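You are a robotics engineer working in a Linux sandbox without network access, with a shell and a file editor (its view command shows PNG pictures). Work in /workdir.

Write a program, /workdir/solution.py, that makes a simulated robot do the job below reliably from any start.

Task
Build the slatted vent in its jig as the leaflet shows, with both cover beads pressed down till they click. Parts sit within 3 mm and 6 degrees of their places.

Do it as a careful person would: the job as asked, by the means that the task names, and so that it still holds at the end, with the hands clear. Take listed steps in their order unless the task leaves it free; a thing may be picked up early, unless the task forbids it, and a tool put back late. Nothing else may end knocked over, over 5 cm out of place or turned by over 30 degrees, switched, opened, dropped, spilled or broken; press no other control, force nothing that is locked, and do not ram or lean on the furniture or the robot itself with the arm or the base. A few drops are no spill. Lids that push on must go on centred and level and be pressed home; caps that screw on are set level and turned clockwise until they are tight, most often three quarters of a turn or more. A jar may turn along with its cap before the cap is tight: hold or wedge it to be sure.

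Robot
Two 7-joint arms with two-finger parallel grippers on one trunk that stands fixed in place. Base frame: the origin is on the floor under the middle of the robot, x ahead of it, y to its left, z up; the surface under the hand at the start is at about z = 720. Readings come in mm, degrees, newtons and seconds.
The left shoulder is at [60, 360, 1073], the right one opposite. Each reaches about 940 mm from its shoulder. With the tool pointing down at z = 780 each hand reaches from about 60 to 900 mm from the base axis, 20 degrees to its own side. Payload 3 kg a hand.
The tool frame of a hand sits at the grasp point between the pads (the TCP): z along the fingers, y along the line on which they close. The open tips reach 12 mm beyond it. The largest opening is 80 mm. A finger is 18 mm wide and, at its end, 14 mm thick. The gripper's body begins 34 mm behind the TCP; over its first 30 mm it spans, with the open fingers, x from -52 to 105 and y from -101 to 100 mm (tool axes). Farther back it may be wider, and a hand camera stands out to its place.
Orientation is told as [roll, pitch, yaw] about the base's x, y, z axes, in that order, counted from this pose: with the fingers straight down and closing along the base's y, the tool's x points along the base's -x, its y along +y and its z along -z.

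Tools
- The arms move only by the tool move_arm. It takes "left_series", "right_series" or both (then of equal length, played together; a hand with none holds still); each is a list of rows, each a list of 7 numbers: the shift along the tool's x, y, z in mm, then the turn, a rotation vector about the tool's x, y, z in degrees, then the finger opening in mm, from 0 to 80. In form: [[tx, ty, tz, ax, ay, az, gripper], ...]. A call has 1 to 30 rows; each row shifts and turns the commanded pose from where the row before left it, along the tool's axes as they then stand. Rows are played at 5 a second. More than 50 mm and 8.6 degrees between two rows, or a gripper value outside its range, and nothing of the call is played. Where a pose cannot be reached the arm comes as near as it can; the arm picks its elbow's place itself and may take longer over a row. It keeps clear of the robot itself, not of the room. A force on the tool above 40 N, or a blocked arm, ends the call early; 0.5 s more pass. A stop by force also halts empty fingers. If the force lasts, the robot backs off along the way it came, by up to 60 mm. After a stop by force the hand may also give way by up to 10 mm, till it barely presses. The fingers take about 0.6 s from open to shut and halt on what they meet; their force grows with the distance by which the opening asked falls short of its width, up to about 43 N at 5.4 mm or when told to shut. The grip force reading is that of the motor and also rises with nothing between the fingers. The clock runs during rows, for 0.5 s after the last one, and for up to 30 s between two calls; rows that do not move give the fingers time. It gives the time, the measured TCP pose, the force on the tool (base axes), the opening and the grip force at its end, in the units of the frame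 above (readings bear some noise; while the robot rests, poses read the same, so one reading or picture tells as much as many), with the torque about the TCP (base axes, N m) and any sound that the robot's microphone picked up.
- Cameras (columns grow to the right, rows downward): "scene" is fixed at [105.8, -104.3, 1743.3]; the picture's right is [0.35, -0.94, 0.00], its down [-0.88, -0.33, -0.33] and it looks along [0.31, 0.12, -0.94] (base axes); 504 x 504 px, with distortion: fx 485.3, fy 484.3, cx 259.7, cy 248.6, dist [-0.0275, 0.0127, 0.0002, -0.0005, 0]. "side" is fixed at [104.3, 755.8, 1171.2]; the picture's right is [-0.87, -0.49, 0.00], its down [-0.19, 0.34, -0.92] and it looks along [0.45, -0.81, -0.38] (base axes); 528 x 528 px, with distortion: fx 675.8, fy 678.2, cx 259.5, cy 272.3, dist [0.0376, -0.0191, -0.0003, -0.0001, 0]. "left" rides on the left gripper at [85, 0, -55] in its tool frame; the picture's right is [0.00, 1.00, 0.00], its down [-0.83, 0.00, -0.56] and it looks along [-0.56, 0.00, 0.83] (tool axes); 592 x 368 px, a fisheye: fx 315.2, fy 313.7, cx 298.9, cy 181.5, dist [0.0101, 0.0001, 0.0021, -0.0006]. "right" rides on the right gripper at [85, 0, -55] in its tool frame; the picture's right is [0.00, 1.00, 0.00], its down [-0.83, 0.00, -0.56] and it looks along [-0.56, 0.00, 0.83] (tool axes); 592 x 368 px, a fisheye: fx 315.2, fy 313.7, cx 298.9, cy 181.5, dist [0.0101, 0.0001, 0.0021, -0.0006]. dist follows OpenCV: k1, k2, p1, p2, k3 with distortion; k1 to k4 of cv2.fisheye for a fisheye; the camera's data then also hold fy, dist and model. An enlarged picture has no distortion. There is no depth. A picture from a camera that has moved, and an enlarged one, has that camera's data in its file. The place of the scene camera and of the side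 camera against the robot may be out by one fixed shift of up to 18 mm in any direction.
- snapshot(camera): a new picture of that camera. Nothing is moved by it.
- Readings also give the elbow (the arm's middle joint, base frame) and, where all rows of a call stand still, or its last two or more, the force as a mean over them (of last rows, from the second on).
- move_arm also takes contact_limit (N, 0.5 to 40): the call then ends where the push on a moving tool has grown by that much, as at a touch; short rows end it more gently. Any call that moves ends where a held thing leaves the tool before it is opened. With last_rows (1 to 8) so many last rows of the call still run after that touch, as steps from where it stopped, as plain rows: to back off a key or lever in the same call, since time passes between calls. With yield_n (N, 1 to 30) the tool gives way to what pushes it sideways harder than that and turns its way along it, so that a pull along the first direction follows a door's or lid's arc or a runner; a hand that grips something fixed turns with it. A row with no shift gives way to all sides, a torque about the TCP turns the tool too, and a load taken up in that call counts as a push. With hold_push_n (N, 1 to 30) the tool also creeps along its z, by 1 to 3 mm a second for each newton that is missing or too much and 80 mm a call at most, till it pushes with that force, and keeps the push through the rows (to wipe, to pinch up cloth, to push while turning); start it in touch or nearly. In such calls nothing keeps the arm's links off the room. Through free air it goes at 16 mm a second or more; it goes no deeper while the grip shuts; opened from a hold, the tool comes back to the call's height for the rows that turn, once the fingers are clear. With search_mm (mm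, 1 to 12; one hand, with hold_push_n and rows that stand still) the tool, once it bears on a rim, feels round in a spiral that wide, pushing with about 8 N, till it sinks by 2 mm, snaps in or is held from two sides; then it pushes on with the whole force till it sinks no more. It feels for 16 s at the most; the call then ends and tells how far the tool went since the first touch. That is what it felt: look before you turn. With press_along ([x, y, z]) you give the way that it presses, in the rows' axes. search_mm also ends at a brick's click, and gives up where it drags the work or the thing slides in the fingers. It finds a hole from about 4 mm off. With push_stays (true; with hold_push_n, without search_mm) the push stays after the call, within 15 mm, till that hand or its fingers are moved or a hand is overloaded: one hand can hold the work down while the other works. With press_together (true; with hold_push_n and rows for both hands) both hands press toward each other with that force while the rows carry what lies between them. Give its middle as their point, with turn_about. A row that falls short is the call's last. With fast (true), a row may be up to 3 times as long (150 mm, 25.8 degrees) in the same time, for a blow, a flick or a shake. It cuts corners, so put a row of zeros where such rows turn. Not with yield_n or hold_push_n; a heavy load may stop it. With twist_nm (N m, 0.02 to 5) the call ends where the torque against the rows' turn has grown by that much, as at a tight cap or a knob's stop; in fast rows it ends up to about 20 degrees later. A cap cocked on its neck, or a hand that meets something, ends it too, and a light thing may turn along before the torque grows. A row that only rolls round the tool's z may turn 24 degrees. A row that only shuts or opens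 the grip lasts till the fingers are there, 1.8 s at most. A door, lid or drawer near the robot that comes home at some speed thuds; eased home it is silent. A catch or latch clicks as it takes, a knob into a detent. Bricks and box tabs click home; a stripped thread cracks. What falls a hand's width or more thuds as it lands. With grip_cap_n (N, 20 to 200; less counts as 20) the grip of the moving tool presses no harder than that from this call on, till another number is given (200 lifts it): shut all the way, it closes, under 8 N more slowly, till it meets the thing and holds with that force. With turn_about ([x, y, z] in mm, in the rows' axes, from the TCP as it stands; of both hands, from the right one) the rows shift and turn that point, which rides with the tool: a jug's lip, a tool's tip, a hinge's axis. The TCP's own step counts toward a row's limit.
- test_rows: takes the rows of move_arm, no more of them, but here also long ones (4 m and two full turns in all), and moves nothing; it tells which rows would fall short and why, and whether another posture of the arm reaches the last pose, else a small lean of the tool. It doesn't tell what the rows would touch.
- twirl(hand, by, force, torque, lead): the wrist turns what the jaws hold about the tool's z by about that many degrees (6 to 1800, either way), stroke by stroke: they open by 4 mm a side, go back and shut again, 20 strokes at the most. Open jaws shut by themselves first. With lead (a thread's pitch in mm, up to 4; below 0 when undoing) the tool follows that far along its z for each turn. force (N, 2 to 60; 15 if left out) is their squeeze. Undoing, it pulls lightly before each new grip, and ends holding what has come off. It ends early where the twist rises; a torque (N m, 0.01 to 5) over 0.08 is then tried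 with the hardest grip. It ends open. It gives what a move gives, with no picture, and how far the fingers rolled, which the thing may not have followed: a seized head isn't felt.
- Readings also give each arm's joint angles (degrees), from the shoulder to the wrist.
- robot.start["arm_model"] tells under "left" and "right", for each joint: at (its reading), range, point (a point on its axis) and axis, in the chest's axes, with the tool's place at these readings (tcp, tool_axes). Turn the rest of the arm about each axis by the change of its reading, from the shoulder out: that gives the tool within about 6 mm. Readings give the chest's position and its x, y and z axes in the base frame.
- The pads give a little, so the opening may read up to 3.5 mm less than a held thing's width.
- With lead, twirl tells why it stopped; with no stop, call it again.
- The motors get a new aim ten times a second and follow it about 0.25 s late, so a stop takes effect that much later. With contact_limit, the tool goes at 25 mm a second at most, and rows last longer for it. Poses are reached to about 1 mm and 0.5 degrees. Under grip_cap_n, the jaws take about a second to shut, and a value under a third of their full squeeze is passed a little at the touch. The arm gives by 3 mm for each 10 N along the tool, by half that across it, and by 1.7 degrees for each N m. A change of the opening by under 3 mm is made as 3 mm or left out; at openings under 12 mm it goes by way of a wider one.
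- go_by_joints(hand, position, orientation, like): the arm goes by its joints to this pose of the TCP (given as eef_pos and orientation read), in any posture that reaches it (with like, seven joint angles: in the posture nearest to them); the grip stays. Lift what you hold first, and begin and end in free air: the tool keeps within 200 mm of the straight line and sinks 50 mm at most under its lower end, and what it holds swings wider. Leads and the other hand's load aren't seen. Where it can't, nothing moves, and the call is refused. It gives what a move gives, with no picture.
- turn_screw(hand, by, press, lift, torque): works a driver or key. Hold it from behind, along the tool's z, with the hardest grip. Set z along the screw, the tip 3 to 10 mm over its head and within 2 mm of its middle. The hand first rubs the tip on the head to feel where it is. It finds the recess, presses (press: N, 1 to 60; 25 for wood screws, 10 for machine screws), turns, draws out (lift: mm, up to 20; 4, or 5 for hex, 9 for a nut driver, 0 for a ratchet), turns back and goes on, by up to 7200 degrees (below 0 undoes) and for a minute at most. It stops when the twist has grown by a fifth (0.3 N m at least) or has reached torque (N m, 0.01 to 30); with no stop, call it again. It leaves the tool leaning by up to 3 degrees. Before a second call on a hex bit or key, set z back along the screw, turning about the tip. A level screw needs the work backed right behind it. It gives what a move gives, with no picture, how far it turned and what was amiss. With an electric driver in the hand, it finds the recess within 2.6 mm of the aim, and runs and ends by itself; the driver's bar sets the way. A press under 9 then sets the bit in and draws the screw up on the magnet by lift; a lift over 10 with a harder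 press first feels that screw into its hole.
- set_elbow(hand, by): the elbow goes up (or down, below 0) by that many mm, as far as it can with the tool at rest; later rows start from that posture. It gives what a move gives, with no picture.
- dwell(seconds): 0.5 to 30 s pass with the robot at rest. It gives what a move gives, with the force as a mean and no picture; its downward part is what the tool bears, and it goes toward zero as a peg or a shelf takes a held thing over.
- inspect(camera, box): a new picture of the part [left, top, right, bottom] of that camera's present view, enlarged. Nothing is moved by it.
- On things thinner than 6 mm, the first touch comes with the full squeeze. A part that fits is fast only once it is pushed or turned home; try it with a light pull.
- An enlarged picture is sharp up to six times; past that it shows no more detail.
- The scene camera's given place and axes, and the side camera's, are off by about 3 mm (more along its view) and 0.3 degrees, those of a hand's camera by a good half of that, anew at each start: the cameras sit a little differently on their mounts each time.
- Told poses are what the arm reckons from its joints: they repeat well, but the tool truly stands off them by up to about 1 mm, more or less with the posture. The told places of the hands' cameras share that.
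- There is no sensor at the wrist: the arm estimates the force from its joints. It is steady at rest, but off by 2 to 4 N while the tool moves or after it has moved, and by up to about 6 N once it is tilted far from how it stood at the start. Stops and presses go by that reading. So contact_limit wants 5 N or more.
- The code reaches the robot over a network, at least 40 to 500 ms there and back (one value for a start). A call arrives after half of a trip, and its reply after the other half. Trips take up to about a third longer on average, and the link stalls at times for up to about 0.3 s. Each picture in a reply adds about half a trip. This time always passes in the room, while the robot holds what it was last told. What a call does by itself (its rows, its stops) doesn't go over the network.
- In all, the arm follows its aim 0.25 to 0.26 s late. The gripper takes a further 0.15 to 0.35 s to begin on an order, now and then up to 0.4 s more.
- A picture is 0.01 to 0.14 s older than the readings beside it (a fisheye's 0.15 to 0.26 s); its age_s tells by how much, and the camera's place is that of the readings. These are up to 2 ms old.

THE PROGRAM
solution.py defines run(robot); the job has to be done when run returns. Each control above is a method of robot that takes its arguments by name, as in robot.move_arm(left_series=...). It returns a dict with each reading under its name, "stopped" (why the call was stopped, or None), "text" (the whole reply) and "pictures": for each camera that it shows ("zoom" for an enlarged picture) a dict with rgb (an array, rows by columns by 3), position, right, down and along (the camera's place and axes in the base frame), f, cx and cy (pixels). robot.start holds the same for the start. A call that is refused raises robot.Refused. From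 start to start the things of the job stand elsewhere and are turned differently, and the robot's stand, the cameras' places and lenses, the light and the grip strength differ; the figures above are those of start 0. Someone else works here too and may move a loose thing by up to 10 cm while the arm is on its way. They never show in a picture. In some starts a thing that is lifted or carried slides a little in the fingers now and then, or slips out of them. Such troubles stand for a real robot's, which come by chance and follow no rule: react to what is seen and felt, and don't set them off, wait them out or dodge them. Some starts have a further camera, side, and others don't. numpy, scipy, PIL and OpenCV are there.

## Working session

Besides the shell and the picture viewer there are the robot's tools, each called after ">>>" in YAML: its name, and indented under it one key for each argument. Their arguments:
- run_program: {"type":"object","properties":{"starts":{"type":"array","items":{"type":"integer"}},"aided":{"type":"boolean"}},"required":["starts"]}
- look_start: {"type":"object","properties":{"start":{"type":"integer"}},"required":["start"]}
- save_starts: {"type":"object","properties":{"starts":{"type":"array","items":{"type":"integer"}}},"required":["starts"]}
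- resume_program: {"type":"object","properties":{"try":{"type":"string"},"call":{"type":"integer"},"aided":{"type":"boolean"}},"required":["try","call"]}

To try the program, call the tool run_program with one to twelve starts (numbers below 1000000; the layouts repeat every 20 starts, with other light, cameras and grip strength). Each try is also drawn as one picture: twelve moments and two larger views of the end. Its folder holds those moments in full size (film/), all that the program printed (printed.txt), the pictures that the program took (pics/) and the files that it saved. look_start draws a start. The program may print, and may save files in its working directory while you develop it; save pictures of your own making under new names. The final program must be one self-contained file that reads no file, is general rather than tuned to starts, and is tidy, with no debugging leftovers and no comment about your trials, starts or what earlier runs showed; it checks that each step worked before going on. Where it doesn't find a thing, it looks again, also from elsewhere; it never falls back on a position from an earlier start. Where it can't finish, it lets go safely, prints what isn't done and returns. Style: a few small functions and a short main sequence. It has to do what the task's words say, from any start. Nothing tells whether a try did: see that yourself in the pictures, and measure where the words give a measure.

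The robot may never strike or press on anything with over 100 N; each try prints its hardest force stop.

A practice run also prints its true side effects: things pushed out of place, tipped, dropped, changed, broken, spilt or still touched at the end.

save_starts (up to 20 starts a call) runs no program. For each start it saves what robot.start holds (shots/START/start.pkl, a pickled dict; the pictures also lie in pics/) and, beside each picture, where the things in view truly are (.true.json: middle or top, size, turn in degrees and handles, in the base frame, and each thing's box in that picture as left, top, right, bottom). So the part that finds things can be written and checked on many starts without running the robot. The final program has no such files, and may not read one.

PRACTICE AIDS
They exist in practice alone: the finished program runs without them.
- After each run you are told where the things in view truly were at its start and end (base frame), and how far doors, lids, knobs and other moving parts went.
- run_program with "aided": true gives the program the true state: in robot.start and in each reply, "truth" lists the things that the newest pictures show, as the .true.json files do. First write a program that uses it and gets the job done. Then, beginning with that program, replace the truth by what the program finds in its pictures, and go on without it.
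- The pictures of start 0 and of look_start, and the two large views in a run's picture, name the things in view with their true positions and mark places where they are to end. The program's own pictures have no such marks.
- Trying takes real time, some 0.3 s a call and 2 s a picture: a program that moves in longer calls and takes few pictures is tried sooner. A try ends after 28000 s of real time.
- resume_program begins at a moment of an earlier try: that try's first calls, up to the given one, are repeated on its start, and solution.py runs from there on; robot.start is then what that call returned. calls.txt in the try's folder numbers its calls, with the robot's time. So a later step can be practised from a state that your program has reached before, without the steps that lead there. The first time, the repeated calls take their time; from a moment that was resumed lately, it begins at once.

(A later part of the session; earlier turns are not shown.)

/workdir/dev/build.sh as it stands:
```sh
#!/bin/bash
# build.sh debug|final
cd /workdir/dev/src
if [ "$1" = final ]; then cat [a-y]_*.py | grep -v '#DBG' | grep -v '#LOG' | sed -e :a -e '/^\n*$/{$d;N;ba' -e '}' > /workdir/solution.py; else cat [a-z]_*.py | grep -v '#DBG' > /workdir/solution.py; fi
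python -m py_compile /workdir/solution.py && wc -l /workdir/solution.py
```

```bash
cd /workdir/runs; ls 024_start118; cat 024_start118/printed.txt; cut -c1-220 024_start118/log.txt | head -150
```

```text
calls.txt
film
film.png
log.txt
pics
printed.txt
solution.py
v001_calibrate.pkl
v002_survey.pkl
v003_calibrate.pkl
v004_survey.pkl
v005_survey.pkl
v006_survey.pkl
v007_survey.pkl
v008_survey.pkl
v009_look_closely.pkl
v010_survey.pkl
v011_survey.pkl
v012_look_closely.pkl
v013_look_closely.pkl
v014_look_closely.pkl
v015_survey.pkl
v016_look_closely.pkl
v017_survey.pkl
v018_survey.pkl
v019_look_closely.pkl
v020_pick.pkl
v021_survey.pkl
v022_survey.pkl
v023_survey.pkl
v024_is_seated.pkl
v025_is_seated.pkl
v026_survey.pkl
v027_survey.pkl
v028_look_closely.pkl
v029_survey.pkl
v030_survey.pkl
v031_survey.pkl
v032_look_closely.pkl
v033_survey.pkl
v034_survey.pkl
v035_look_closely.pkl
v036_pick.pkl
v037_survey.pkl
v038_survey.pkl
v039_survey.pkl
v040_is_seated.pkl
v041_survey.pkl
v042_look_closely.pkl
v043_pick.pkl
v044_insert.pkl
v045_insert.pkl
v046_is_seated.pkl
left arm stopped: stopped in row 16 (left hand): the force on the tool passed its limit at 49 N (the readings are from after the stop); the commanded pose is now the measured one
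the rail is not in the fingers
calls 245 pics 46 sim 563 real 397
166.7 LOOK v001 call 11 calibrate l w 80.1 [ 390.7   50.3 1073.4   -0.4    0.3   -0.1] [ 10 -19  31 136  12  61  34]
166.7    best calibrate 0.93 [ 389.68   49.92 1071.   -179.63   -0.3   179.89] 
166.7 LOOK v002 call 12 survey l w 80.1 [ 390.7   50.3 1073.4   -0.4    0.3   -0.1] [ 10 -19  31 136  12  61  34]
181.0 LOOK v003 call 19 calibrate r w 80.1 [532.2 -48.8 973.6   0.1  -0.2  -0. ] [ 33  10   0 122   0  49  33]
181.0    best calibrate 0.90 [532.42 -49.93 974.6  179.79   0.21 179.93] 
181.0 LOOK v004 call 20 survey r w 80.1 [532.2 -48.8 973.6   0.1  -0.2  -0. ] [ 33  10   0 122   0  49  33]
187.6 LOOK v005 call 24 survey r w 80.1 [553.7  -3.4 973.6   0.2  -0.  -49.9] [ 78  22 -45 111  20  54  73]
193.4 LOOK v006 call 28 survey r w 80.1 [554.3 -95.2 973.   -0.1  -0.3  50.3] [ 14   9  14 123  -3  48 -20]
193.4    FOUND 0.55
193.4    STRAY rail views 6 spot [593. -49. 818.] -> [591. -99. 747. -89.  -1. 180.] | rail est-true [-0.5 -0.2  1.2] tilt 90 TRUTH [([449.0, 33.0, 783.0], 90.0, 11), ([592.0, -81.0, 746.0], 11.0, 90)]
211.4    call 33 stop: stopped in row 13 (right hand): the force on the tool changed by as mu heard: None [537.4, -80.0, 769.5] [0.2, 1.0, 0.5]
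211.4    guarded lift_fallen left [  0.39   0.37 -11.74   0.37  -0.04   0.13] True
226.6    guarded lift_fallen left [-0.25  0.15 -0.73  0.03 -0.06  0.23] False
243.6    guarded hand_over left [ 0.55 -0.35  0.49  0.3  -0.21 -0.07] False
261.7    call 57 stop: stopped in row 10 (left hand): the force on the tool changed by as muc heard: None [610.2, 190.8, 772.6] [0.3, 0.7, -0.1]
261.7    guarded put_down left [ -0.24   0.43 -10.53   0.     0.11   0.03] True
275.6 LOOK v007 call 65 survey r w 79.7 [ 415.6 -120.2 1023.8    0.3    0.3   -0. ] [  8 -19  25 144  10  53  26]
280.9 LOOK v008 call 69 survey r w 79.7 [ 385.3  -70.9 1033.4   -0.    13.4   -0.1] [ 10 -12  27 135  14  68  30]
280.9    SIGHT rail [  55. -286.  -18.   -0.    0.   -0.] q 0.62 1 | bead est-true [ 15.4  19.3 -15.3] tilt 0
287.1 LOOK v009 call 73 look_closely r w 24.7 [ 505.5 -146.1  825.6   -0.3   -0.1   -0.1] [ 25  18   1 138  -1  24  27]
287.1    best look_closely 0.40 [-14.09   1.26   0.85   0.    -0.03   0.12] | bead est-true [  1.4  20.6 -14.4] tilt 0
291.7 LOOK v010 call 77 survey r w 80.1 [ 525.1  -70.4 1022.7    0.3   -0.2   -0. ] [ 27   3   4 123   0  54  32]
297.6 LOOK v011 call 81 survey r w 80.1 [ 385.2 -280.7 1033.6   -0.1   13.3    0.3] [ 16 -28  -4 150   1  71  12]
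297.6    SIGHT rail [  29. -277.  -17.   -0.   -0.    0.] q 0.64 1 | bead est-true [-10.8 -19.1 -15.2] tilt 0
297.6    SIGHT rail [  56. -277.  -18.   -0.    0.   -0.] q 0.62 1 | bead est-true [ 16.  -19.2 -15.3] tilt 0
297.6    SIGHT rail [ -12. -277.  -18.    0.    0.    0.] q 0.62 1 | bead est-true [-52.5 -19.2 -15.3] tilt 0
303.7 LOOK v012 call 85 look_closely r w 24.7 [ 479.8 -137.4  825.4    0.2   -0.4    0.2] [ 26  15   2 142  -1  22  29]
303.7    best look_closely 0.50 [ 0.09 -7.88 -0.58  0.01  0.   -0.2 ] | bead est-true [-10.7  20.  -15.8] tilt 0
308.4 LOOK v013 call 89 look_closely r w 24.7 [ 505.1 -137.1  826.     0.2    0.2   -0.3] [ 25  18   2 138   0  25  27]
308.4    best look_closely 0.41 [-15.59  -6.91   1.35   0.01   0.     0.62] | bead est-true [  0.4  20.9 -13.9] tilt 0
313.7 LOOK v014 call 93 look_closely r w 24.7 [ 438.1 -137.2  825.6   -0.3    0.1    0.2] [  5  13  23 148 -15  21  41]
313.7    best look_closely 0.33 [16.88 -7.3  -0.49 -0.   -0.   -0.96] | bead est-true [-35.5  20.6 -15.7] tilt 0
320.0 LOOK v015 call 97 survey r w 80.1 [ 524.8 -280.4 1022.7    0.    -0.     0. ] [  5 -10   5 137   1  52   9]
320.0    SIGHT rail [  50. -284.   -1.   -0.    0.   -0.] q 0.63 1 | bead est-true [10.3 21.4  1.7] tilt 0
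325.7 LOOK v016 call 101 look_closely r w 24.7 [ 500.6 -143.1  842.2    0.2   -0.1   -0. ] [ 24  15   2 139  -1  26  27]
325.7    best look_closely 0.47 [-3.51  0.25 -0.95  0.01 -0.02  0.04] | bead est-true [ 6.8 21.7  0.7] tilt 0
334.0 LOOK v017 call 107 survey l w 80.1 [ 385.   141.2 1033.7    0.    13.3    0. ] [  8 -19  22 142  14  69  21]
339.5 LOOK v018 call 111 survey l w 80.1 [ 525.3  140.  1022.9    0.1   -0.3   -0. ] [  3  -3  22 129   1  53  25]
339.5    SIGHT rail [161.  -1.  -0.   0.  -0.  90.] q 0.96 1 | rail est-true [ 0.2  0.  -0.2] tilt 0
346.4 LOOK v019 call 115 look_closely l w 25.3 [611.4 138.8 843.3   0.2   0.4 -90.5] [-20  37  43 116 -38  42 -44]
346.4    best look_closely 0.87 [ 0.29 -0.81  0.8   0.   -0.04 -0.05] | rail est-true [-0.6 -0.3  0.6] tilt 0
350.2    guarded pick left [-0.94 -0.42  0.26  0.1   0.3  -0.01] False
351.9 LOOK v020 call 120 pick l w 17.3 [610.5 138.3 773.1  -0.1   0.3 -90.5] [-16  45  38 113 -45  38 -40]
351.9    best pick 0.79 [ 0.    0.1   0.03  0.   -0.12  0.04] | rail est-true [-0.5 -0.3  0.6] tilt 0
357.8    call 122 stop: stopped in row 16 (left hand): the force on the tool passed its limit  heard: None [455.3, 36.8, 836.0] [-2.1, 3.4, 3.1]
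357.8 PRINT left arm stopped: stopped in row 16 (left hand): the force on the tool passed its limit at 49 N (the readings are from after the stop); the commanded pose is now the measured one
365.5    call 125 stop: stopped in row 10 (left hand): the force on the tool changed by as muc heard: None [611.0, 138.4, 772.8] [-0.5, -0.4, -0.8]
365.5    guarded put_down left [ 0.16  0.48 -9.7  -0.1   0.    0.1 ] True
374.4 LOOK v021 call 131 survey l w 79.6 [410.   37.2 976.5  -0.2   4.3  -0.1] [ -1  -4  43 137   8  50  36]
379.4 LOOK v022 call 135 survey l w 79.6 [431.3  82.8 975.2  -3.2   2.7 -50.1] [ 17  -5  19 139   5  50 -18]
385.3 LOOK v023 call 139 survey l w 79.6 [431.3  -9.3 975.4   3.1   2.3  50.4] [-57 -67  84 122  67  86  51]
385.3    SIGHT rail [  -1. -108.    1.    0.    0.    0.] q 0.79 3 | rail est-true [-0.6  0.4  1.4] tilt 0
385.3    STRAY rail views 23 spot [455.  37. 836.] -> None  TRUTH []
400.4 LOOK v024 call 144 is_seated l w 59.5 [449.5  32.  827.6   0.2   0.2   0.2] [ 37  19   3 135  -2  26  42]
400.4    fit sight_jig 0.75 shift [-0.94 -0.09  1.13  0.02 -0.11  0.19] 
400.4    fit is_seated 0.87 shift [-0.02  0.06 -0.2   0.   -0.09  0.01] | rail est-true [-0.5 -0.   0.6] tilt 0
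400.4    SEATED rail recover 0.87 [-0.02  0.06 -0.2   0.   -0.09  0.01]
402.7 LOOK v025 call 146 is_seated l w 59.5 [450.4  31.3 827.5  -0.2  -0.1   0.2] [ 37  19   3 135  -2  25  42]
402.7    fit sight_jig 0.76 shift [-0.71 -0.26  0.85  0.01 -0.09  0.16] 
402.7    fit is_seated 0.88 shift [-0.02  0.08 -0.1   0.   -0.08  0.04] | rail est-true [-0.4 -0.2  0.5] tilt 0
402.7    SEATED rail finish 0.88 [-0.02  0.08 -0.1   0.   -0.08  0.04]
411.4 LOOK v026 call 152 survey r w 80.1 [ 414.7 -120.3 1021.9    0.1    0.    -0. ] [  8 -19  25 145  10  53  26]
416.6 LOOK v027 call 156 survey r w 80.1 [ 384.7  -70.2 1033.6   -0.    13.5   -0.1] [ 11 -12  27 135  14  68  30]
416.6    SIGHT rail [  13. -282.   -1.   -0.   -0. -180.] q 0.61 1 | bead est-true [-27.2  23.7   1.7] tilt 0
429.0 LOOK v028 call 162 look_closely l w 24.5 [ 463.1 -142.6  842.4    0.1   -0.2  179.8] [ -9  83  82 100 -84  81 -90]
429.0    best look_closely 0.34 [-0.38  2.14  0.46 -0.   -0.01 -0.41] | bead est-true [-26.8  21.6   2.2] tilt 0
440.1 LOOK v029 call 168 survey r w 80.1 [ 525.7  -70.5 1022.9    0.2    0.2   -0.1] [ 24   3   8 122   0  55  32]
445.9 LOOK v030 call 172 survey r w 80.1 [ 385.1 -280.  1033.7    0.1   13.4   -0. ] [ 13 -28   0 150   3  71  11]
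452.8 LOOK v031 call 176 survey r w 80.1 [ 525.5 -280.6 1023.1    0.2   -0.2   -0. ] [  5 -10   4 137   1  52   9]
452.8    SIGHT rail [  50. -285.   -1.   -0.    0.   -0.] q 0.61 1 | bead est-true [10.4 21.2  1.7] tilt 0
464.0 LOOK v032 call 182 look_closely l w 24.5 [ 499.5 -144.1  842.9   -0.1   -0.   179.5] [ -7  82  80  94 -82  80 -95]
464.0    best look_closely 0.51 [-8.46 -0.37  2.48 -0.   -0.01  0.02] | bead est-true [18.9 21.5  4.2] tilt 0
471.3 LOOK v033 call 186 survey l w 79.7 [ 385.6  139.3 1033.6    0.    13.4    0.2] [  6 -19  23 141  15  69  21]
476.6 LOOK v034 call 190 survey l w 79.7 [ 524.8  139.7 1022.8    0.    -0.1    0. ] [  2  -3  24 129   1  53  24]
476.6    SIGHT rail [162.  -0.  -0.   0.  -0.  90.] q 0.95 1 | rail est-true [ 0.2  0.5 -0.2] tilt 0
483.4 LOOK v035 call 194 look_closely l w 24.8 [612.4 139.4 842.6   0.1  -0.2 -90.5] [-21  37  44 116 -38  42 -44]
483.4    best look_closely 0.87 [ 0.91 -1.2   0.87  0.   -0.04 -0.07] | rail est-true [-1.  -0.4  0.7] tilt 0
487.2    guarded pick left [-0.04  0.17  0.04 -0.1  -0.2  -0.05] False
488.9 LOOK v036 call 199 pick l w 17.3 [611.2 138.6 773.3   0.1  -0.2 -90.5] [-16  45  37 113 -44  37 -40]
488.9    best pick 0.33 [-2.16  0.12 -0.86 -0.   -0.01  0.51] | rail est-true [ -0.8 -64.2  -0.2] tilt 0
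488.9 PRINT the rail is not in the fingers
498.5 LOOK v037 call 205 survey l w 80.1 [551.  138.5 972.8   0.1  -0.   -0.4] [ 24   6   0 127   0  47  24]
503.4 LOOK v038 call 209 survey l w 80.1 [572.7 184.5 972.3   0.1   0.1 -50.1] [ -3   6  22 126  -3  48 -29]
509.6 LOOK v039 call 213 survey l w 80.1 [572.5  92.5 973.1  -0.1   0.3  49.8] [ 64  14 -38 119  12  50  69]
509.6    SIGHT rail [161.  65.   0.   0.  -0.  90.] q 0.93 3 | rail est-true [-0.9 -0.2  0.4] tilt 0
509.6    STRAY rail views 39 spot [611. 139. 773.] -> None  TRUTH []
524.3 LOOK v040 call 218 is_seated l w 60.0 [450.9 247.6 827.8  -0.1   0.   -0.1] [  8   8   8 155  -3  18  18]
524.3    fit sight_jig 0.77 shift [-0.19 -0.57  0.55  0.05 -0.    0.14] 
524.3    fit is_seated 0.37 shift [-0.38 -2.54  0.96  0.   -0.03  0.51] | board est-true [-60.8 105.9  22.4] tilt 0
524.3    SEATED rail recover 0.37 [-0.38 -2.54  0.96  0.   -0.03  0.51]
529.2 LOOK v041 call 222 survey l w 80.1 [ 535.6  139.  1023.2   -0.3   -0.3    0.1] [ 12  -1  13 127   0  53  25]
529.2    SIGHT rail [162.  65.  -0.   0.  -0.  90.] q 0.95 1 | rail est-true [ 0.1  0.1 -0.2] tilt 0
536.2 LOOK v042 call 226 look_closely l w 25.3 [612.4 205.  842.6  -0.1   0.1 -89.7] [-30  35  46 120 -39  41 -48]
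536.2    best look_closely 0.88 [ 0.81 -1.4   0.82  0.01 -0.06 -0.16] | rail est-true [-1.3 -0.7  0.6] tilt 0
540.0    guarded pick left [ 0.12  0.18 -1.02  0.2   0.1   0.21] False
541.7 LOOK v043 call 231 pick l w 17.3 [610.8 204.4 774.5  -0.2   0.1 -90.2] [-24  43  38 118 -46  36 -44]
541.7    best pick 0.83 [-0.09  0.07  0.17  0.   -0.16 -0.  ] | rail est-true [-0.2 -0.7  0.8] tilt 0
547.9 LOOK v044 call 234 insert l w 17.3 [449.6 247.6 815.3  -0.3  -0.1  -0.1] [-25  13  35 154 -25  17  34]
547.9    best sight_grip 0.85 [ 0.07 -0.01 -0.17  0.   -0.12 -0.03] | rail est-true [-0.2  0.5  0.4] tilt 0
547.9    best sight_grip 0.98 [ 0.05 -0.01 -0.14  0.   -0.11 -0.03] | rail est-true [-0.2  0.5  0.5] tilt 0
547.9    fit sight_jig 0.74 shift [-0.74 -0.77  0.58 -0.   -0.01  0.18] 
557.0    guarded insert left [ 0.17 -0.25 -1.94 -0.    0.34 -0.1 ] False
557.0 LOOK v045 call 241 insert l w 17.3 [448.7 247.  775.1  -0.2   0.7   0.1] [-16  21  24 151 -36  14  43]
557.0    best sight_grip 0.82 [-0.06 -0.    0.01  0.   -0.1  -0.02] | rail est-true [-0.4 -0.   0.3] tilt 0
557.0    best sight_grip 0.95 [-0.06 -0.    0.01  0.   -0.1  -0.02] | rail est-true [-0.4 -0.   0.3] tilt 0
557.0    ENDS rail [1.26 0.64] [-0.22 -0.25] [-0.35 -0.15]
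562.7 LOOK v046 call 245 is_seated l w 60.4 [449.4 247.4 827.2  -0.2   0.    0.1] [-26  10  38 154 -19  18  30]
562.7    fit sight_jig 0.79 shift [-0.86 -0.87  0.49  0.02 -0.05  0.12] 
562.7    fit is_seated 0.84 shift [ 0.03 -0.03  0.05  0.   -0.08  0.12] | rail est-true [-0.   0.1  0.3] tilt 0
562.7    SEATED rail finish 0.84 [ 0.03 -0.03  0.05  0.   -0.08  0.12]
```

```bash
cd /workdir/dev && cp -r src src_v4 && ./build.sh final && grep -n 'DEBUG\|log(\|_p(\|_vec\|sys\.' ../solution.py; awk '{ if (length($0) > 120) print NR": "length($0) }' ../solution.py; python -m pyflakes ../solution.py 2>&1 | head; cp ../solution.py final_v4.py
```

```text
860 /workdir/solution.py
207:        self.tones = cv2.GaussianBlur(np.log(picture["rgb"].astype(np.float32) + 25), (0, 0), 0.8)
165: 124
289: 129
299: 122
325: 124
333: 129
348: 121
356: 123
375: 134
498: 121
526: 121
582: 123
587: 121
731: 121
734: 138
745: 128
python3.13: No module named pyflakes
```

>>> run_program:
  starts: [300,301,302,303,304,305,306,307,308,309,310,311]

```text
start 300: the program ran to its end; ended at 449 s after 331 calls; force stops 0; side effects: none; picture: runs/025_start300/film.png
truly, at the start (base frame, mm): far vent stile middle [622.0, 176.0, 759.0], turned -86.0 degrees; dovetailed rail middle [411.0, -359.0, 738.0], turned -58.0 degrees; dovetailed rail middle [367.0, -167.0, 755.0], turned 82.0 degrees; vent slat middle [345.0, 275.0, 754.0], turned 0.0 degrees; vent slat middle [387.0, 275.0, 754.0], turned 0.0 degrees; vent slat middle [429.0, 275.0, 754.0], turned 0.0 degrees; vent slat middle [471.0, 275.0, 754.0], turned 0.0 degrees; vent slat middle [513.0, 275.0, 754.0], turned 0.0 degrees; vent slat middle [555.0, 275.0, 754.0], turned 0.0 degrees; walnut cover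 bead middle [440.0, -218.0, 753.0], turned 0.0 degrees; walnut cover bead middle [440.0, -265.0, 753.0], turned 0.0 degrees; vent kit board middle [460.0, 40.0, 734.0], turned -90.0 degrees; vent leaflet middle [788.0, 43.0, 853.0], turned -93.0 degrees; near vent stile middle [325.0, 40.0, 759.0], turned -90.0 degrees; folded orange t-shirt middle [470.0, 611.0, 749.0], turned -89.0 degrees; folded orange t-shirt middle [476.0, 603.0, 729.0], turned -91.0 degrees
truly, at the end (base frame, mm): far vent stile middle [476.0, 40.0, 759.0], turned -90.0 degrees; dovetailed rail middle [401.0, 148.0, 755.0], turned -90.0 degrees; dovetailed rail middle [401.0, -68.0, 755.0], turned -90.0 degrees; vent slat middle [399.0, 114.0, 756.0], turned -90.0 degrees; vent slat middle [400.0, -36.0, 756.0], turned 90.0 degrees; vent slat middle [401.0, 54.0, 756.0], turned 90.0 degrees; vent slat middle [400.0, 84.0, 756.0], turned 90.0 degrees; vent slat middle [400.0, -6.0, 756.0], turned 90.0 degrees; vent slat middle [399.0, 24.0, 756.0], turned 90.0 degrees; walnut cover bead middle [324.0, 40.0, 778.0], turned 90.0 degrees; walnut cover bead middle [476.0, 40.0, 778.0], turned 90.0 degrees; folded orange t-shirt middle [470.0, 611.0, 749.0], turned -89.0 degrees; folded orange t-shirt middle [476.0, 603.0, 729.0], turned -91.0 degrees; orange t-shirt middle [774.0, 619.0, 763.0], its own corners (two of the hem, then the upper outer ends) [[684.0, 595.0, 723.0], [780.0, 630.0, 722.0], [687.0, 509.0, 729.0], [707.0, 676.0, 721.0]], the middle of its top edge [877.0, 588.0, 722.0], 12% lying open
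The vent is built.

start 301: the program ran to its end; ended at 501 s after 323 calls; force stops 0; side effects: none; picture: runs/025_start301/film.png
truly, at the start (base frame, mm): far vent stile middle [610.0, -10.0, 759.0], turned -90.0 degrees; dovetailed rail middle [453.0, -233.0, 755.0], turned -91.0 degrees; dovetailed rail middle [490.0, -411.0, 738.0], turned 89.0 degrees; vent slat middle [395.0, 225.0, 754.0], turned 0.0 degrees; vent slat middle [437.0, 225.0, 754.0], turned 0.0 degrees; vent slat middle [479.0, 225.0, 754.0], turned 0.0 degrees; vent slat middle [521.0, 225.0, 754.0], turned 0.0 degrees; vent slat middle [563.0, 225.0, 754.0], turned 0.0 degrees; vent slat middle [605.0, 225.0, 754.0], turned 0.0 degrees; walnut cover bead middle [490.0, -268.0, 753.0], turned 0.0 degrees; walnut cover bead middle [490.0, -315.0, 753.0], turned 0.0 degrees; vent kit board middle [510.0, -10.0, 734.0], turned -90.0 degrees; buffing cloth middle [848.0, -414.0, 739.0], its own corners [[828.0, -262.0, 729.0], [837.0, -424.0, 721.0], [895.0, -523.0, 721.0], [774.0, -386.0, 721.0]], 27% lying open; vent leaflet middle [827.0, 57.0, 853.0], turned -92.0 degrees; near vent stile middle [375.0, -10.0, 759.0], turned -90.0 degrees; folded orange t-shirt middle [520.0, 561.0, 749.0], turned -89.0 degrees
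truly, at the end (base frame, mm): far vent stile middle [526.0, -10.0, 759.0], turned -90.0 degrees; dovetailed rail middle [451.0, -118.0, 755.0], turned -90.0 degrees; dovetailed rail middle [450.0, 98.0, 755.0], turned 90.0 degrees; vent slat middle [449.0, 35.0, 756.0], turned 90.0 degrees; vent slat middle [450.0, 5.0, 756.0], turned 90.0 degrees; vent slat middle [450.0, -85.0, 756.0], turned 90.0 degrees; vent slat middle [450.0, 65.0, 756.0], turned 90.0 degrees; vent slat middle [450.0, -55.0, 756.0], turned 90.0 degrees; vent slat middle [450.0, -25.0, 756.0], turned 90.0 degrees; walnut cover bead middle [375.0, -10.0, 778.0], turned 90.0 degrees; walnut cover bead middle [526.0, -10.0, 778.0], turned 90.0 degrees; folded orange t-shirt middle [520.0, 561.0, 749.0], turned -89.0 degrees; folded orange t-shirt middle [526.0, 553.0, 729.0], turned -91.0 degrees
The vent is built.

start 302: the program ran to its end; ended at 455 s after 322 calls; force stops 0; side effects: none; picture: runs/025_start302/film.png
truly, at the start (base frame, mm): far vent stile middle [665.0, 157.0, 759.0], turned 90.0 degrees; dovetailed rail middle [427.0, -100.0, 755.0], turned -90.0 degrees; dovetailed rail middle [593.0, -100.0, 755.0], turned -90.0 degrees; vent slat middle [395.0, 325.0, 754.0], turned 0.0 degrees; vent slat middle [437.0, 325.0, 754.0], turned 0.0 degrees; vent slat middle [479.0, 325.0, 754.0], turned 0.0 degrees; vent slat middle [521.0, 325.0, 754.0], turned 0.0 degrees; vent slat middle [563.0, 325.0, 754.0], turned 0.0 degrees; vent slat middle [605.0, 325.0, 754.0], turned 0.0 degrees; walnut cover bead middle [490.0, -168.0, 753.0], turned 0.0 degrees; walnut cover bead middle [490.0, -215.0, 753.0], turned 0.0 degrees; near vent stile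 middle [375.0, 90.0, 759.0], turned -90.0 degrees; vent kit board middle [510.0, 90.0, 734.0], turned -90.0 degrees; folded orange t-shirt middle [520.0, 661.0, 749.0], turned -89.0 degrees; folded orange t-shirt middle [526.0, 653.0, 729.0], turned -91.0 degrees; vent leaflet middle [819.0, 135.0, 853.0], turned -93.0 degrees
truly, at the end (base frame, mm): far vent stile middle [526.0, 90.0, 759.0], turned -90.0 degrees; dovetailed rail middle [451.0, 198.0, 755.0], turned 90.0 degrees; dovetailed rail middle [451.0, -18.0, 755.0], turned -90.0 degrees; vent slat middle [450.0, 105.0, 756.0], turned 90.0 degrees; vent slat middle [451.0, 135.0, 756.0], turned 90.0 degrees; vent slat middle [451.0, 165.0, 756.0], turned 90.0 degrees; vent slat middle [450.0, 15.0, 756.0], turned 90.0 degrees; vent slat middle [452.0, 45.0, 756.0], turned 90.0 degrees; vent slat middle [451.0, 75.0, 756.0], turned 90.0 degrees; walnut cover bead middle [375.0, 90.0, 778.0], turned 90.0 degrees; walnut cover bead middle [526.0, 90.0, 778.0], turned 90.0 degrees; folded orange t-shirt middle [520.0, 661.0, 749.0], turned -89.0 degrees; folded orange t-shirt middle [526.0, 653.0, 729.0], turned -91.0 degrees
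The vent is built.

start 303: the program ran to its end; ended at 457 s after 327 calls; force stops 0; side effects: none; picture: runs/025_start303/film.png
truly, at the start (base frame, mm): far vent stile middle [710.0, -10.0, 759.0], turned -90.0 degrees; dovetailed rail middle [527.0, -200.0, 755.0], turned -90.0 degrees; dovetailed rail middle [693.0, -200.0, 755.0], turned -90.0 degrees; vent slat middle [495.0, 225.0, 754.0], turned 0.0 degrees; vent slat middle [537.0, 225.0, 754.0], turned 0.0 degrees; vent slat middle [579.0, 225.0, 754.0], turned 0.0 degrees; vent slat middle [621.0, 225.0, 754.0], turned 0.0 degrees; vent slat middle [663.0, 225.0, 754.0], turned 0.0 degrees; vent slat middle [705.0, 225.0, 754.0], turned 0.0 degrees; walnut cover bead middle [590.0, -268.0, 753.0], turned 0.0 degrees; walnut cover bead middle [590.0, -315.0, 753.0], turned 0.0 degrees; near vent stile middle [475.0, -10.0, 759.0], turned -90.0 degrees; vent kit board middle [610.0, -10.0, 734.0], turned -90.0 degrees; folded orange t-shirt middle [620.0, 561.0, 749.0], turned -89.0 degrees
truly, at the end (base frame, mm): far vent stile middle [625.0, -11.0, 759.0], turned -90.0 degrees; dovetailed rail middle [550.0, -118.0, 755.0], turned -90.0 degrees; dovetailed rail middle [550.0, 98.0, 755.0], turned -90.0 degrees; vent slat middle [550.0, 64.0, 756.0], turned 90.0 degrees; vent slat middle [549.0, 4.0, 756.0], turned 90.0 degrees; vent slat middle [550.0, 34.0, 756.0], turned 90.0 degrees; vent slat middle [550.0, -86.0, 756.0], turned 90.0 degrees; vent slat middle [550.0, -26.0, 756.0], turned 90.0 degrees; vent slat middle [550.0, -56.0, 756.0], turned 90.0 degrees; walnut cover bead middle [475.0, -10.0, 778.0], turned 90.0 degrees; walnut cover bead middle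 [625.0, -11.0, 778.0], turned 90.0 degrees; folded orange t-shirt middle [620.0, 561.0, 749.0], turned -89.0 degrees; folded orange t-shirt middle [626.0, 553.0, 729.0], turned -91.0 degrees
The vent is built.

start 304: the program ran to its end; ended at 556 s after 337 calls; force stops 0; side effects: none; picture: runs/025_start304/film.png
truly, at the start (base frame, mm): far vent stile middle [610.0, 40.0, 759.0], turned -90.0 degrees; dovetailed rail middle [427.0, -150.0, 755.0], turned -90.0 degrees; dovetailed rail middle [593.0, -150.0, 755.0], turned -90.0 degrees; vent slat middle [395.0, 275.0, 754.0], turned 0.0 degrees; vent slat middle [437.0, 275.0, 754.0], turned 0.0 degrees; vent slat middle [479.0, 275.0, 754.0], turned 0.0 degrees; vent slat middle [521.0, 275.0, 754.0], turned 0.0 degrees; vent slat middle [563.0, 275.0, 754.0], turned 0.0 degrees; vent slat middle [605.0, 275.0, 754.0], turned 0.0 degrees; walnut cover bead middle [490.0, -218.0, 753.0], turned 0.0 degrees; walnut cover bead middle [490.0, -265.0, 753.0], turned 0.0 degrees; vent kit board middle [510.0, 40.0, 734.0], turned -90.0 degrees; vent leaflet middle [824.0, 45.0, 853.0], turned -94.0 degrees; near vent stile middle [375.0, 40.0, 759.0], turned -90.0 degrees; folded orange t-shirt middle [520.0, 611.0, 749.0], turned -89.0 degrees; folded orange t-shirt middle [526.0, 603.0, 729.0], turned -91.0 degrees
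truly, at the end (base frame, mm): far vent stile middle [526.0, 40.0, 759.0], turned -90.0 degrees; dovetailed rail middle [451.0, -68.0, 755.0], turned -90.0 degrees; dovetailed rail middle [451.0, 148.0, 755.0], turned -90.0 degrees; vent slat middle [450.0, 85.0, 756.0], turned 90.0 degrees; vent slat middle [450.0, 55.0, 756.0], turned 90.0 degrees; vent slat middle [450.0, 115.0, 756.0], turned 90.0 degrees; vent slat middle [450.0, -35.0, 756.0], turned 90.0 degrees; vent slat middle [450.0, -5.0, 756.0], turned 90.0 degrees; vent slat middle [451.0, 25.0, 756.0], turned 90.0 degrees; walnut cover bead middle [375.0, 40.0, 778.0], turned 90.0 degrees; walnut cover bead middle [526.0, 40.0, 778.0], turned 90.0 degrees; folded orange t-shirt middle [520.0, 611.0, 749.0], turned -89.0 degrees; folded orange t-shirt middle [526.0, 603.0, 729.0], turned -91.0 degrees
the fingers do not get down beside the rail
The vent is built.

start 305: the program ran to its end; ended at 445 s after 332 calls; force stops 0; side effects: none; picture: runs/025_start305/film.png
truly, at the start (base frame, mm): far vent stile middle [710.0, -10.0, 759.0], turned -90.0 degrees; dovetailed rail middle [497.0, -217.0, 755.0], turned 95.0 degrees; dovetailed rail middle [693.0, -200.0, 755.0], turned -90.0 degrees; vent slat middle [495.0, 225.0, 754.0], turned 0.0 degrees; vent slat middle [537.0, 225.0, 754.0], turned 0.0 degrees; vent slat middle [579.0, 225.0, 754.0], turned 0.0 degrees; vent slat middle [621.0, 225.0, 754.0], turned 0.0 degrees; vent slat middle [663.0, 225.0, 754.0], turned 0.0 degrees; vent slat middle [705.0, 225.0, 754.0], turned 0.0 degrees; walnut cover bead middle [590.0, -268.0, 753.0], turned 0.0 degrees; walnut cover bead middle [590.0, -315.0,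 753.0], turned 0.0 degrees; near vent stile middle [475.0, -10.0, 759.0], turned -90.0 degrees; vent kit board middle [610.0, -10.0, 734.0], turned -90.0 degrees; folded orange t-shirt middle [620.0, 561.0, 749.0], turned -89.0 degrees; folded orange t-shirt middle [626.0, 553.0, 729.0], turned -91.0 degrees
truly, at the end (base frame, mm): far vent stile middle [626.0, -10.0, 759.0], turned -90.0 degrees; dovetailed rail middle [551.0, -118.0, 755.0], turned 90.0 degrees; dovetailed rail middle [551.0, 98.0, 755.0], turned -90.0 degrees; vent slat middle [550.0, 4.0, 756.0], turned 90.0 degrees; vent slat middle [551.0, 34.0, 756.0], turned 90.0 degrees; vent slat middle [550.0, 64.0, 756.0], turned 90.0 degrees; vent slat middle [550.0, -26.0, 756.0], turned 90.0 degrees; vent slat middle [550.0, -86.0, 756.0], turned 90.0 degrees; vent slat middle [550.0, -56.0, 756.0], turned 90.0 degrees; walnut cover bead middle [475.0, -11.0, 778.0], turned 90.0 degrees; walnut cover bead middle [626.0, -10.0, 778.0], turned 90.0 degrees; folded orange t-shirt middle [620.0, 561.0, 749.0], turned -89.0 degrees; folded orange t-shirt middle [626.0, 553.0, 729.0], turned -91.0 degrees
The vent is built.

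start 306: the program ran to its end; ended at 441 s after 326 calls; force stops 0; side effects: none; picture: runs/025_start306/film.png
truly, at the start (base frame, mm): far vent stile middle [560.0, -10.0, 759.0], turned -90.0 degrees; dovetailed rail middle [336.0, -197.0, 755.0], turned -111.0 degrees; dovetailed rail middle [543.0, -200.0, 755.0], turned -90.0 degrees; vent slat middle [345.0, 225.0, 754.0], turned 0.0 degrees; vent slat middle [387.0, 225.0, 754.0], turned 0.0 degrees; vent slat middle [429.0, 225.0, 754.0], turned 0.0 degrees; vent slat middle [471.0, 225.0, 754.0], turned 0.0 degrees; vent slat middle [513.0, 225.0, 754.0], turned 0.0 degrees; vent slat middle [555.0, 225.0, 754.0], turned 0.0 degrees; walnut cover bead middle [440.0, -268.0, 753.0], turned 0.0 degrees; walnut cover bead middle [440.0, -315.0, 753.0], turned 0.0 degrees; vent leaflet middle [783.0, 79.0, 853.0], turned -94.0 degrees; vent kit board middle [460.0, -10.0, 734.0], turned -90.0 degrees; near vent stile middle [325.0, -10.0, 759.0], turned -90.0 degrees; folded orange t-shirt middle [470.0, 561.0, 749.0], turned -89.0 degrees; folded orange t-shirt middle [476.0, 553.0, 729.0], turned -91.0 degrees
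truly, at the end (base frame, mm): far vent stile middle [476.0, -11.0, 759.0], turned -90.0 degrees; dovetailed rail middle [400.0, -118.0, 755.0], turned -90.0 degrees; dovetailed rail middle [400.0, 98.0, 755.0], turned -90.0 degrees; vent slat middle [400.0, 65.0, 756.0], turned -90.0 degrees; vent slat middle [399.0, -55.0, 756.0], turned 90.0 degrees; vent slat middle [400.0, -25.0, 756.0], turned 90.0 degrees; vent slat middle [400.0, -85.0, 756.0], turned 90.0 degrees; vent slat middle [399.0, 5.0, 756.0], turned 90.0 degrees; vent slat middle [399.0, 35.0, 756.0], turned 90.0 degrees; walnut cover bead middle [325.0, -10.0, 778.0], turned 90.0 degrees; walnut cover bead middle [476.0, -11.0, 778.0], turned 90.0 degrees; folded orange t-shirt middle [470.0, 561.0, 749.0], turned -89.0 degrees; folded orange t-shirt middle [476.0, 553.0, 729.0], turned -91.0 degrees; orange t-shirt middle [775.0, 569.0, 763.0], its own corners (two of the hem, then the upper outer ends) [[684.0, 545.0, 723.0], [780.0, 580.0, 722.0], [687.0, 459.0, 729.0], [707.0, 626.0, 721.0]], the middle of its top edge [878.0, 537.0, 722.0], 12% lying open
The vent is built.

start 307: the program ran to its end; ended at 461 s after 325 calls; force stops 0; side effects: none; picture: runs/025_start307/film.png
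truly, at the start (base frame, mm): far vent stile middle [660.0, 40.0, 759.0], turned -90.0 degrees; dovetailed rail middle [477.0, -150.0, 755.0], turned -90.0 degrees; dovetailed rail middle [643.0, -150.0, 755.0], turned -90.0 degrees; vent slat middle [445.0, 275.0, 754.0], turned 0.0 degrees; vent slat middle [487.0, 275.0, 754.0], turned 0.0 degrees; vent slat middle [529.0, 275.0, 754.0], turned 0.0 degrees; vent slat middle [571.0, 275.0, 754.0], turned 0.0 degrees; vent slat middle [613.0, 275.0, 754.0], turned 0.0 degrees; vent slat middle [655.0, 275.0, 754.0], turned 0.0 degrees; walnut cover bead middle [540.0, -218.0, 753.0], turned 0.0 degrees; walnut cover bead middle [540.0, -265.0, 753.0], turned 0.0 degrees; vent kit board middle [560.0, 40.0, 734.0], turned -90.0 degrees; near vent stile middle [425.0, 40.0, 759.0], turned -90.0 degrees; folded orange t-shirt middle [570.0, 611.0, 749.0], turned -89.0 degrees; folded orange t-shirt middle [576.0, 603.0, 729.0], turned -91.0 degrees; vent leaflet middle [869.0, 39.0, 853.0], turned -98.0 degrees
truly, at the end (base frame, mm): far vent stile middle [576.0, 39.0, 759.0], turned -90.0 degrees; dovetailed rail middle [500.0, -68.0, 755.0], turned -90.0 degrees; dovetailed rail middle [500.0, 148.0, 755.0], turned -90.0 degrees; vent slat middle [499.0, -5.0, 756.0], turned 90.0 degrees; vent slat middle [500.0, 25.0, 756.0], turned 90.0 degrees; vent slat middle [500.0, -35.0, 756.0], turned 90.0 degrees; vent slat middle [500.0, 55.0, 756.0], turned 90.0 degrees; vent slat middle [500.0, 85.0, 756.0], turned 90.0 degrees; vent slat middle [501.0, 115.0, 756.0], turned 90.0 degrees; walnut cover bead middle [425.0, 40.0, 778.0], turned 90.0 degrees; walnut cover bead middle [576.0, 39.0, 778.0], turned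 90.0 degrees; folded orange t-shirt middle [570.0, 611.0, 749.0], turned -89.0 degrees; folded orange t-shirt middle [576.0, 603.0, 729.0], turned -91.0 degrees
The vent is built.

start 308: the program ran to its end; ended at 483 s after 351 calls; force stops 0; side effects: none; picture: runs/025_start308/film.png
truly, at the start (base frame, mm): far vent stile middle [710.0, 90.0, 759.0], turned -90.0 degrees; dovetailed rail middle [532.0, -290.0, 738.0], turned 64.0 degrees; dovetailed rail middle [511.0, -94.0, 755.0], turned 107.0 degrees; vent slat middle [495.0, 325.0, 754.0], turned 0.0 degrees; vent slat middle [537.0, 325.0, 754.0], turned 0.0 degrees; vent slat middle [579.0, 325.0, 754.0], turned 0.0 degrees; vent slat middle [621.0, 325.0, 754.0], turned 0.0 degrees; vent slat middle [663.0, 325.0, 754.0], turned 0.0 degrees; vent slat middle [705.0, 325.0, 754.0], turned 0.0 degrees; walnut cover bead middle [590.0, -168.0, 753.0], turned 0.0 degrees; walnut cover bead middle [590.0, -215.0, 753.0], turned 0.0 degrees; vent kit board middle [610.0, 90.0, 734.0], turned -90.0 degrees; vent leaflet middle [913.0, 80.0, 853.0], turned -89.0 degrees; near vent stile middle [475.0, 90.0, 759.0], turned -90.0 degrees; folded orange t-shirt middle [620.0, 661.0, 749.0], turned -89.0 degrees; folded orange t-shirt middle [626.0, 653.0, 729.0], turned -91.0 degrees
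truly, at the end (base frame, mm): far vent stile middle [626.0, 90.0, 759.0], turned -90.0 degrees; dovetailed rail middle [551.0, 199.0, 755.0], turned 90.0 degrees; dovetailed rail middle [551.0, -17.0, 755.0], turned 90.0 degrees; vent slat middle [551.0, 15.0, 756.0], turned 90.0 degrees; vent slat middle [551.0, 165.0, 756.0], turned 90.0 degrees; vent slat middle [550.0, 135.0, 756.0], turned 90.0 degrees; vent slat middle [551.0, 75.0, 756.0], turned 90.0 degrees; vent slat middle [551.0, 105.0, 756.0], turned 90.0 degrees; vent slat middle [550.0, 45.0, 756.0], turned 90.0 degrees; walnut cover bead middle [475.0, 90.0, 778.0], turned 90.0 degrees; walnut cover bead middle [626.0, 90.0, 778.0], turned 90.0 degrees; folded orange t-shirt middle [620.0, 661.0, 749.0], turned -89.0 degrees; folded orange t-shirt middle [626.0, 653.0, 729.0], turned -91.0 degrees
left arm stopped: stopped in row 3 (left hand): the held thing left the tool; the commanded pose is now the measured one
The vent is built.

start 309: the program ran to its end; ended at 504 s after 322 calls; force stops 0; side effects: none; picture: runs/025_start309/film.png
truly, at the start (base frame, mm): far vent stile middle [660.0, 90.0, 759.0], turned -90.0 degrees; dovetailed rail middle [550.0, -305.0, 738.0], turned -38.0 degrees; dovetailed rail middle [587.0, -119.0, 755.0], turned -91.0 degrees; vent slat middle [445.0, 325.0, 754.0], turned 0.0 degrees; vent slat middle [487.0, 325.0, 754.0], turned 0.0 degrees; vent slat middle [529.0, 325.0, 754.0], turned 0.0 degrees; vent slat middle [571.0, 325.0, 754.0], turned 0.0 degrees; vent slat middle [613.0, 325.0, 754.0], turned 0.0 degrees; vent slat middle [655.0, 325.0, 754.0], turned 0.0 degrees; walnut cover bead middle [540.0, -168.0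, 753.0], turned 0.0 degrees; walnut cover bead middle [540.0, -215.0, 753.0], turned 0.0 degrees; near vent stile middle [425.0, 90.0, 759.0], turned -90.0 degrees; vent kit board middle [560.0, 90.0, 734.0], turned -90.0 degrees
truly, at the end (base frame, mm): far vent stile middle [575.0, 90.0, 759.0], turned -90.0 degrees; dovetailed rail middle [501.0, 198.0, 755.0], turned -90.0 degrees; dovetailed rail middle [500.0, -18.0, 755.0], turned -90.0 degrees; vent slat middle [501.0, 135.0, 756.0], turned 90.0 degrees; vent slat middle [500.0, 105.0, 756.0], turned 90.0 degrees; vent slat middle [500.0, 165.0, 756.0], turned 90.0 degrees; vent slat middle [501.0, 15.0, 756.0], turned 90.0 degrees; vent slat middle [501.0, 45.0, 756.0], turned 90.0 degrees; vent slat middle [500.0, 75.0, 756.0], turned 90.0 degrees; walnut cover bead middle [425.0, 90.0, 778.0], turned 90.0 degrees; walnut cover bead middle [575.0, 90.0, 778.0], turned 90.0 degrees; folded orange t-shirt middle [570.0, 661.0, 749.0], turned -89.0 degrees; folded orange t-shirt middle [576.0, 653.0, 729.0], turned -91.0 degrees
The vent is built.

start 310: the program ran to its end; ended at 544 s after 341 calls; force stops 0; side effects: none; picture: runs/025_start310/film.png
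truly, at the start (base frame, mm): far vent stile middle [710.0, 90.0, 759.0], turned -90.0 degrees; dovetailed rail middle [527.0, -100.0, 755.0], turned -90.0 degrees; dovetailed rail middle [663.0, -279.0, 738.0], turned -95.0 degrees; vent slat middle [495.0, 325.0, 754.0], turned 0.0 degrees; vent slat middle [537.0, 325.0, 754.0], turned 0.0 degrees; vent slat middle [579.0, 325.0, 754.0], turned 0.0 degrees; vent slat middle [621.0, 325.0, 754.0], turned 0.0 degrees; vent slat middle [663.0, 325.0, 754.0], turned 0.0 degrees; vent slat middle [705.0, 325.0, 754.0], turned 0.0 degrees; walnut cover bead middle [590.0, -168.0, 753.0], turned 0.0 degrees; walnut cover bead middle [590.0, -215.0, 753.0], turned 0.0 degrees; near vent stile middle [475.0, 90.0, 759.0], turned -90.0 degrees; vent kit board middle [610.0, 90.0, 734.0], turned -90.0 degrees
truly, at the end (base frame, mm): far vent stile middle [625.0, 89.0, 759.0], turned -90.0 degrees; dovetailed rail middle [551.0, -18.0, 755.0], turned -90.0 degrees; dovetailed rail middle [550.0, 198.0, 755.0], turned -90.0 degrees; vent slat middle [550.0, 75.0, 756.0], turned 90.0 degrees; vent slat middle [550.0, 15.0, 756.0], turned 90.0 degrees; vent slat middle [551.0, 45.0, 756.0], turned 90.0 degrees; vent slat middle [550.0, 165.0, 756.0], turned 90.0 degrees; vent slat middle [550.0, 105.0, 756.0], turned 90.0 degrees; vent slat middle [550.0, 135.0, 756.0], turned 90.0 degrees; walnut cover bead middle [475.0, 91.0, 778.0], turned 90.0 degrees; walnut cover bead middle [625.0, 89.0, 778.0], turned 90.0 degrees; folded orange t-shirt middle [620.0, 661.0, 749.0], turned -89.0 degrees; folded orange t-shirt middle [626.0, 653.0, 729.0], turned -91.0 degrees
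the slat does not sit in its place
The vent is built.

start 311: the program ran to its end; ended at 565 s after 334 calls; force stops 0; side effects: none; picture: runs/025_start311/film.png
truly, at the start (base frame, mm): far vent stile middle [660.0, 140.0, 759.0], turned -90.0 degrees; dovetailed rail middle [478.0, -27.0, 755.0], turned 98.0 degrees; dovetailed rail middle [483.0, -224.0, 738.0], turned -105.0 degrees; vent slat middle [445.0, 375.0, 754.0], turned 0.0 degrees; vent slat middle [487.0, 375.0, 754.0], turned 0.0 degrees; vent slat middle [529.0, 375.0, 754.0], turned 0.0 degrees; vent slat middle [571.0, 375.0, 754.0], turned 0.0 degrees; vent slat middle [613.0, 375.0, 754.0], turned 0.0 degrees; vent slat middle [655.0, 375.0, 754.0], turned 0.0 degrees; walnut cover bead middle [540.0, -118.0, 753.0], turned 0.0 degrees; walnut cover bead middle [540.0, -165.0, 753.0], turned 0.0 degrees; near vent stile middle [425.0, 140.0, 759.0], turned -90.0 degrees; vent kit board middle [560.0, 140.0, 734.0], turned -90.0 degrees; vent leaflet middle [865.0, 258.0, 853.0], turned -88.0 degrees; folded orange t-shirt middle [570.0, 711.0, 749.0], turned -89.0 degrees; folded orange t-shirt middle [576.0, 703.0, 729.0], turned -91.0 degrees
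truly, at the end (base frame, mm): far vent stile middle [576.0, 139.0, 759.0], turned -90.0 degrees; dovetailed rail middle [500.0, 32.0, 755.0], turned -90.0 degrees; dovetailed rail middle [500.0, 248.0, 755.0], turned -90.0 degrees; vent slat middle [500.0, 184.0, 756.0], turned 90.0 degrees; vent slat middle [500.0, 154.0, 756.0], turned 90.0 degrees; vent slat middle [501.0, 214.0, 756.0], turned 90.0 degrees; vent slat middle [499.0, 64.0, 756.0], turned 90.0 degrees; vent slat middle [501.0, 94.0, 756.0], turned 90.0 degrees; vent slat middle [500.0, 124.0, 756.0], turned 90.0 degrees; walnut cover bead middle [425.0, 140.0, 778.0], turned 90.0 degrees; walnut cover bead middle [576.0, 139.0, 778.0], turned 90.0 degrees; folded orange t-shirt middle [570.0, 711.0, 749.0], turned -89.0 degrees; folded orange t-shirt middle [576.0, 703.0, 729.0], turned -91.0 degrees
The vent is built.
```

View /workdir/runs/025_start310/film.png

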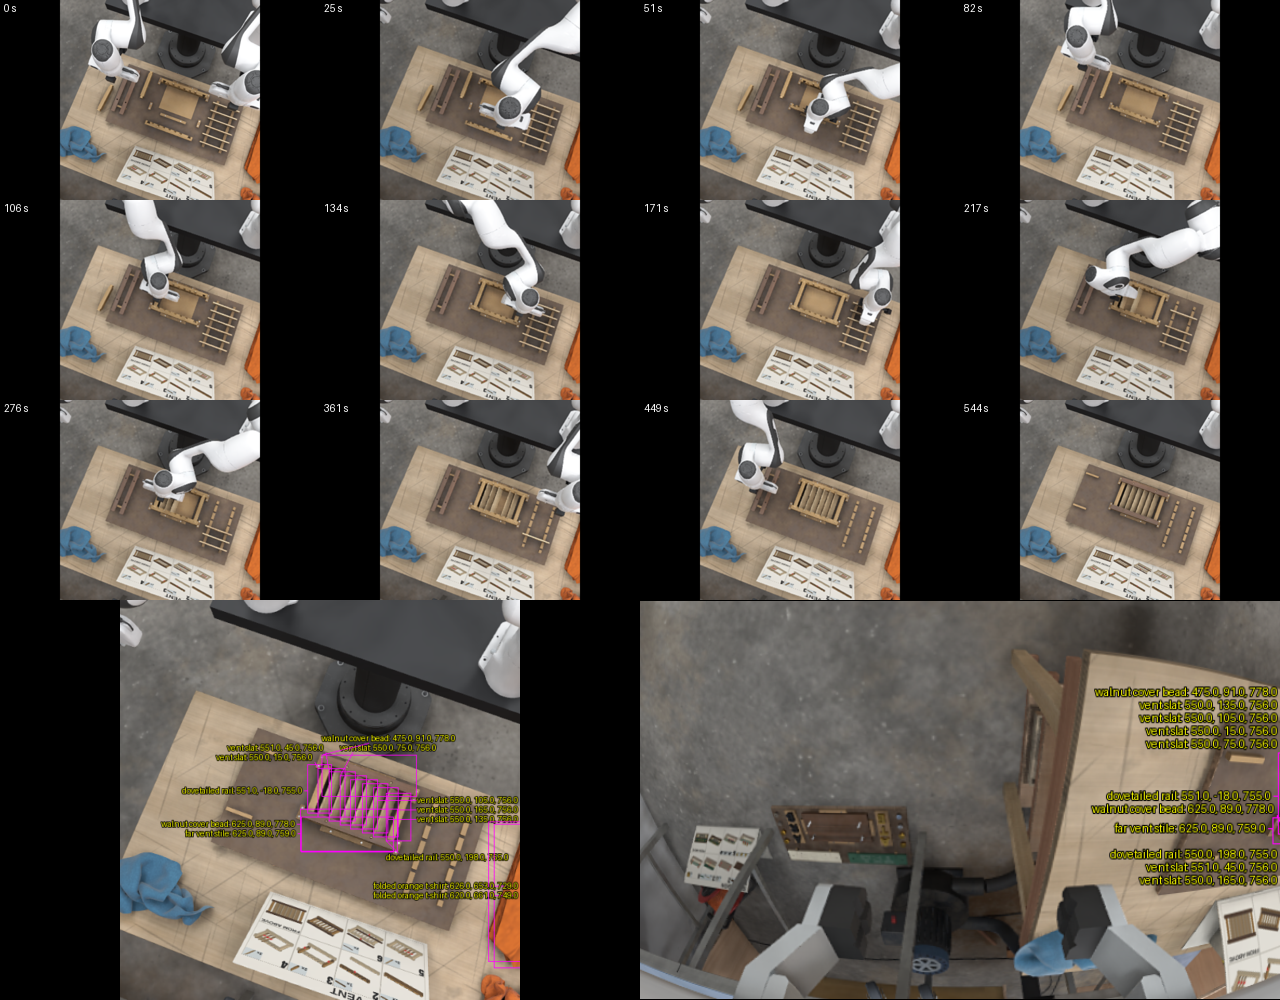

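```bash
cd /workdir/runs; ls 025_start310 025_start310/pics | head -30; grep -n -i 'stopp\|heard\|thud\|click\|snap' 025_start308/calls.txt | cut -c1-200 | head -20; head -5 025_start308/calls.txt | cut -c1-250
```

```text
025_start310:
calls.txt
film
film.png
pics
printed.txt
solution.py

025_start310/pics:
000_left.json
000_left.png
000_right.json
000_right.png
000_scene.json
000_scene.png
000_side.json
000_side.png
008_zoom.json
008_zoom.png
009_zoom.json
009_zoom.png
015_zoom.json
015_zoom.png
020_zoom.json
020_zoom.png
025_zoom.json
025_zoom.png
032_zoom.json
032_zoom.png
036_zoom.json
1 1.3 s move_arm
2 3.7 s go_by_joints
3 4.5 s move_arm
4 6.3 s go_by_joints
5 7.7 s move_arm
```

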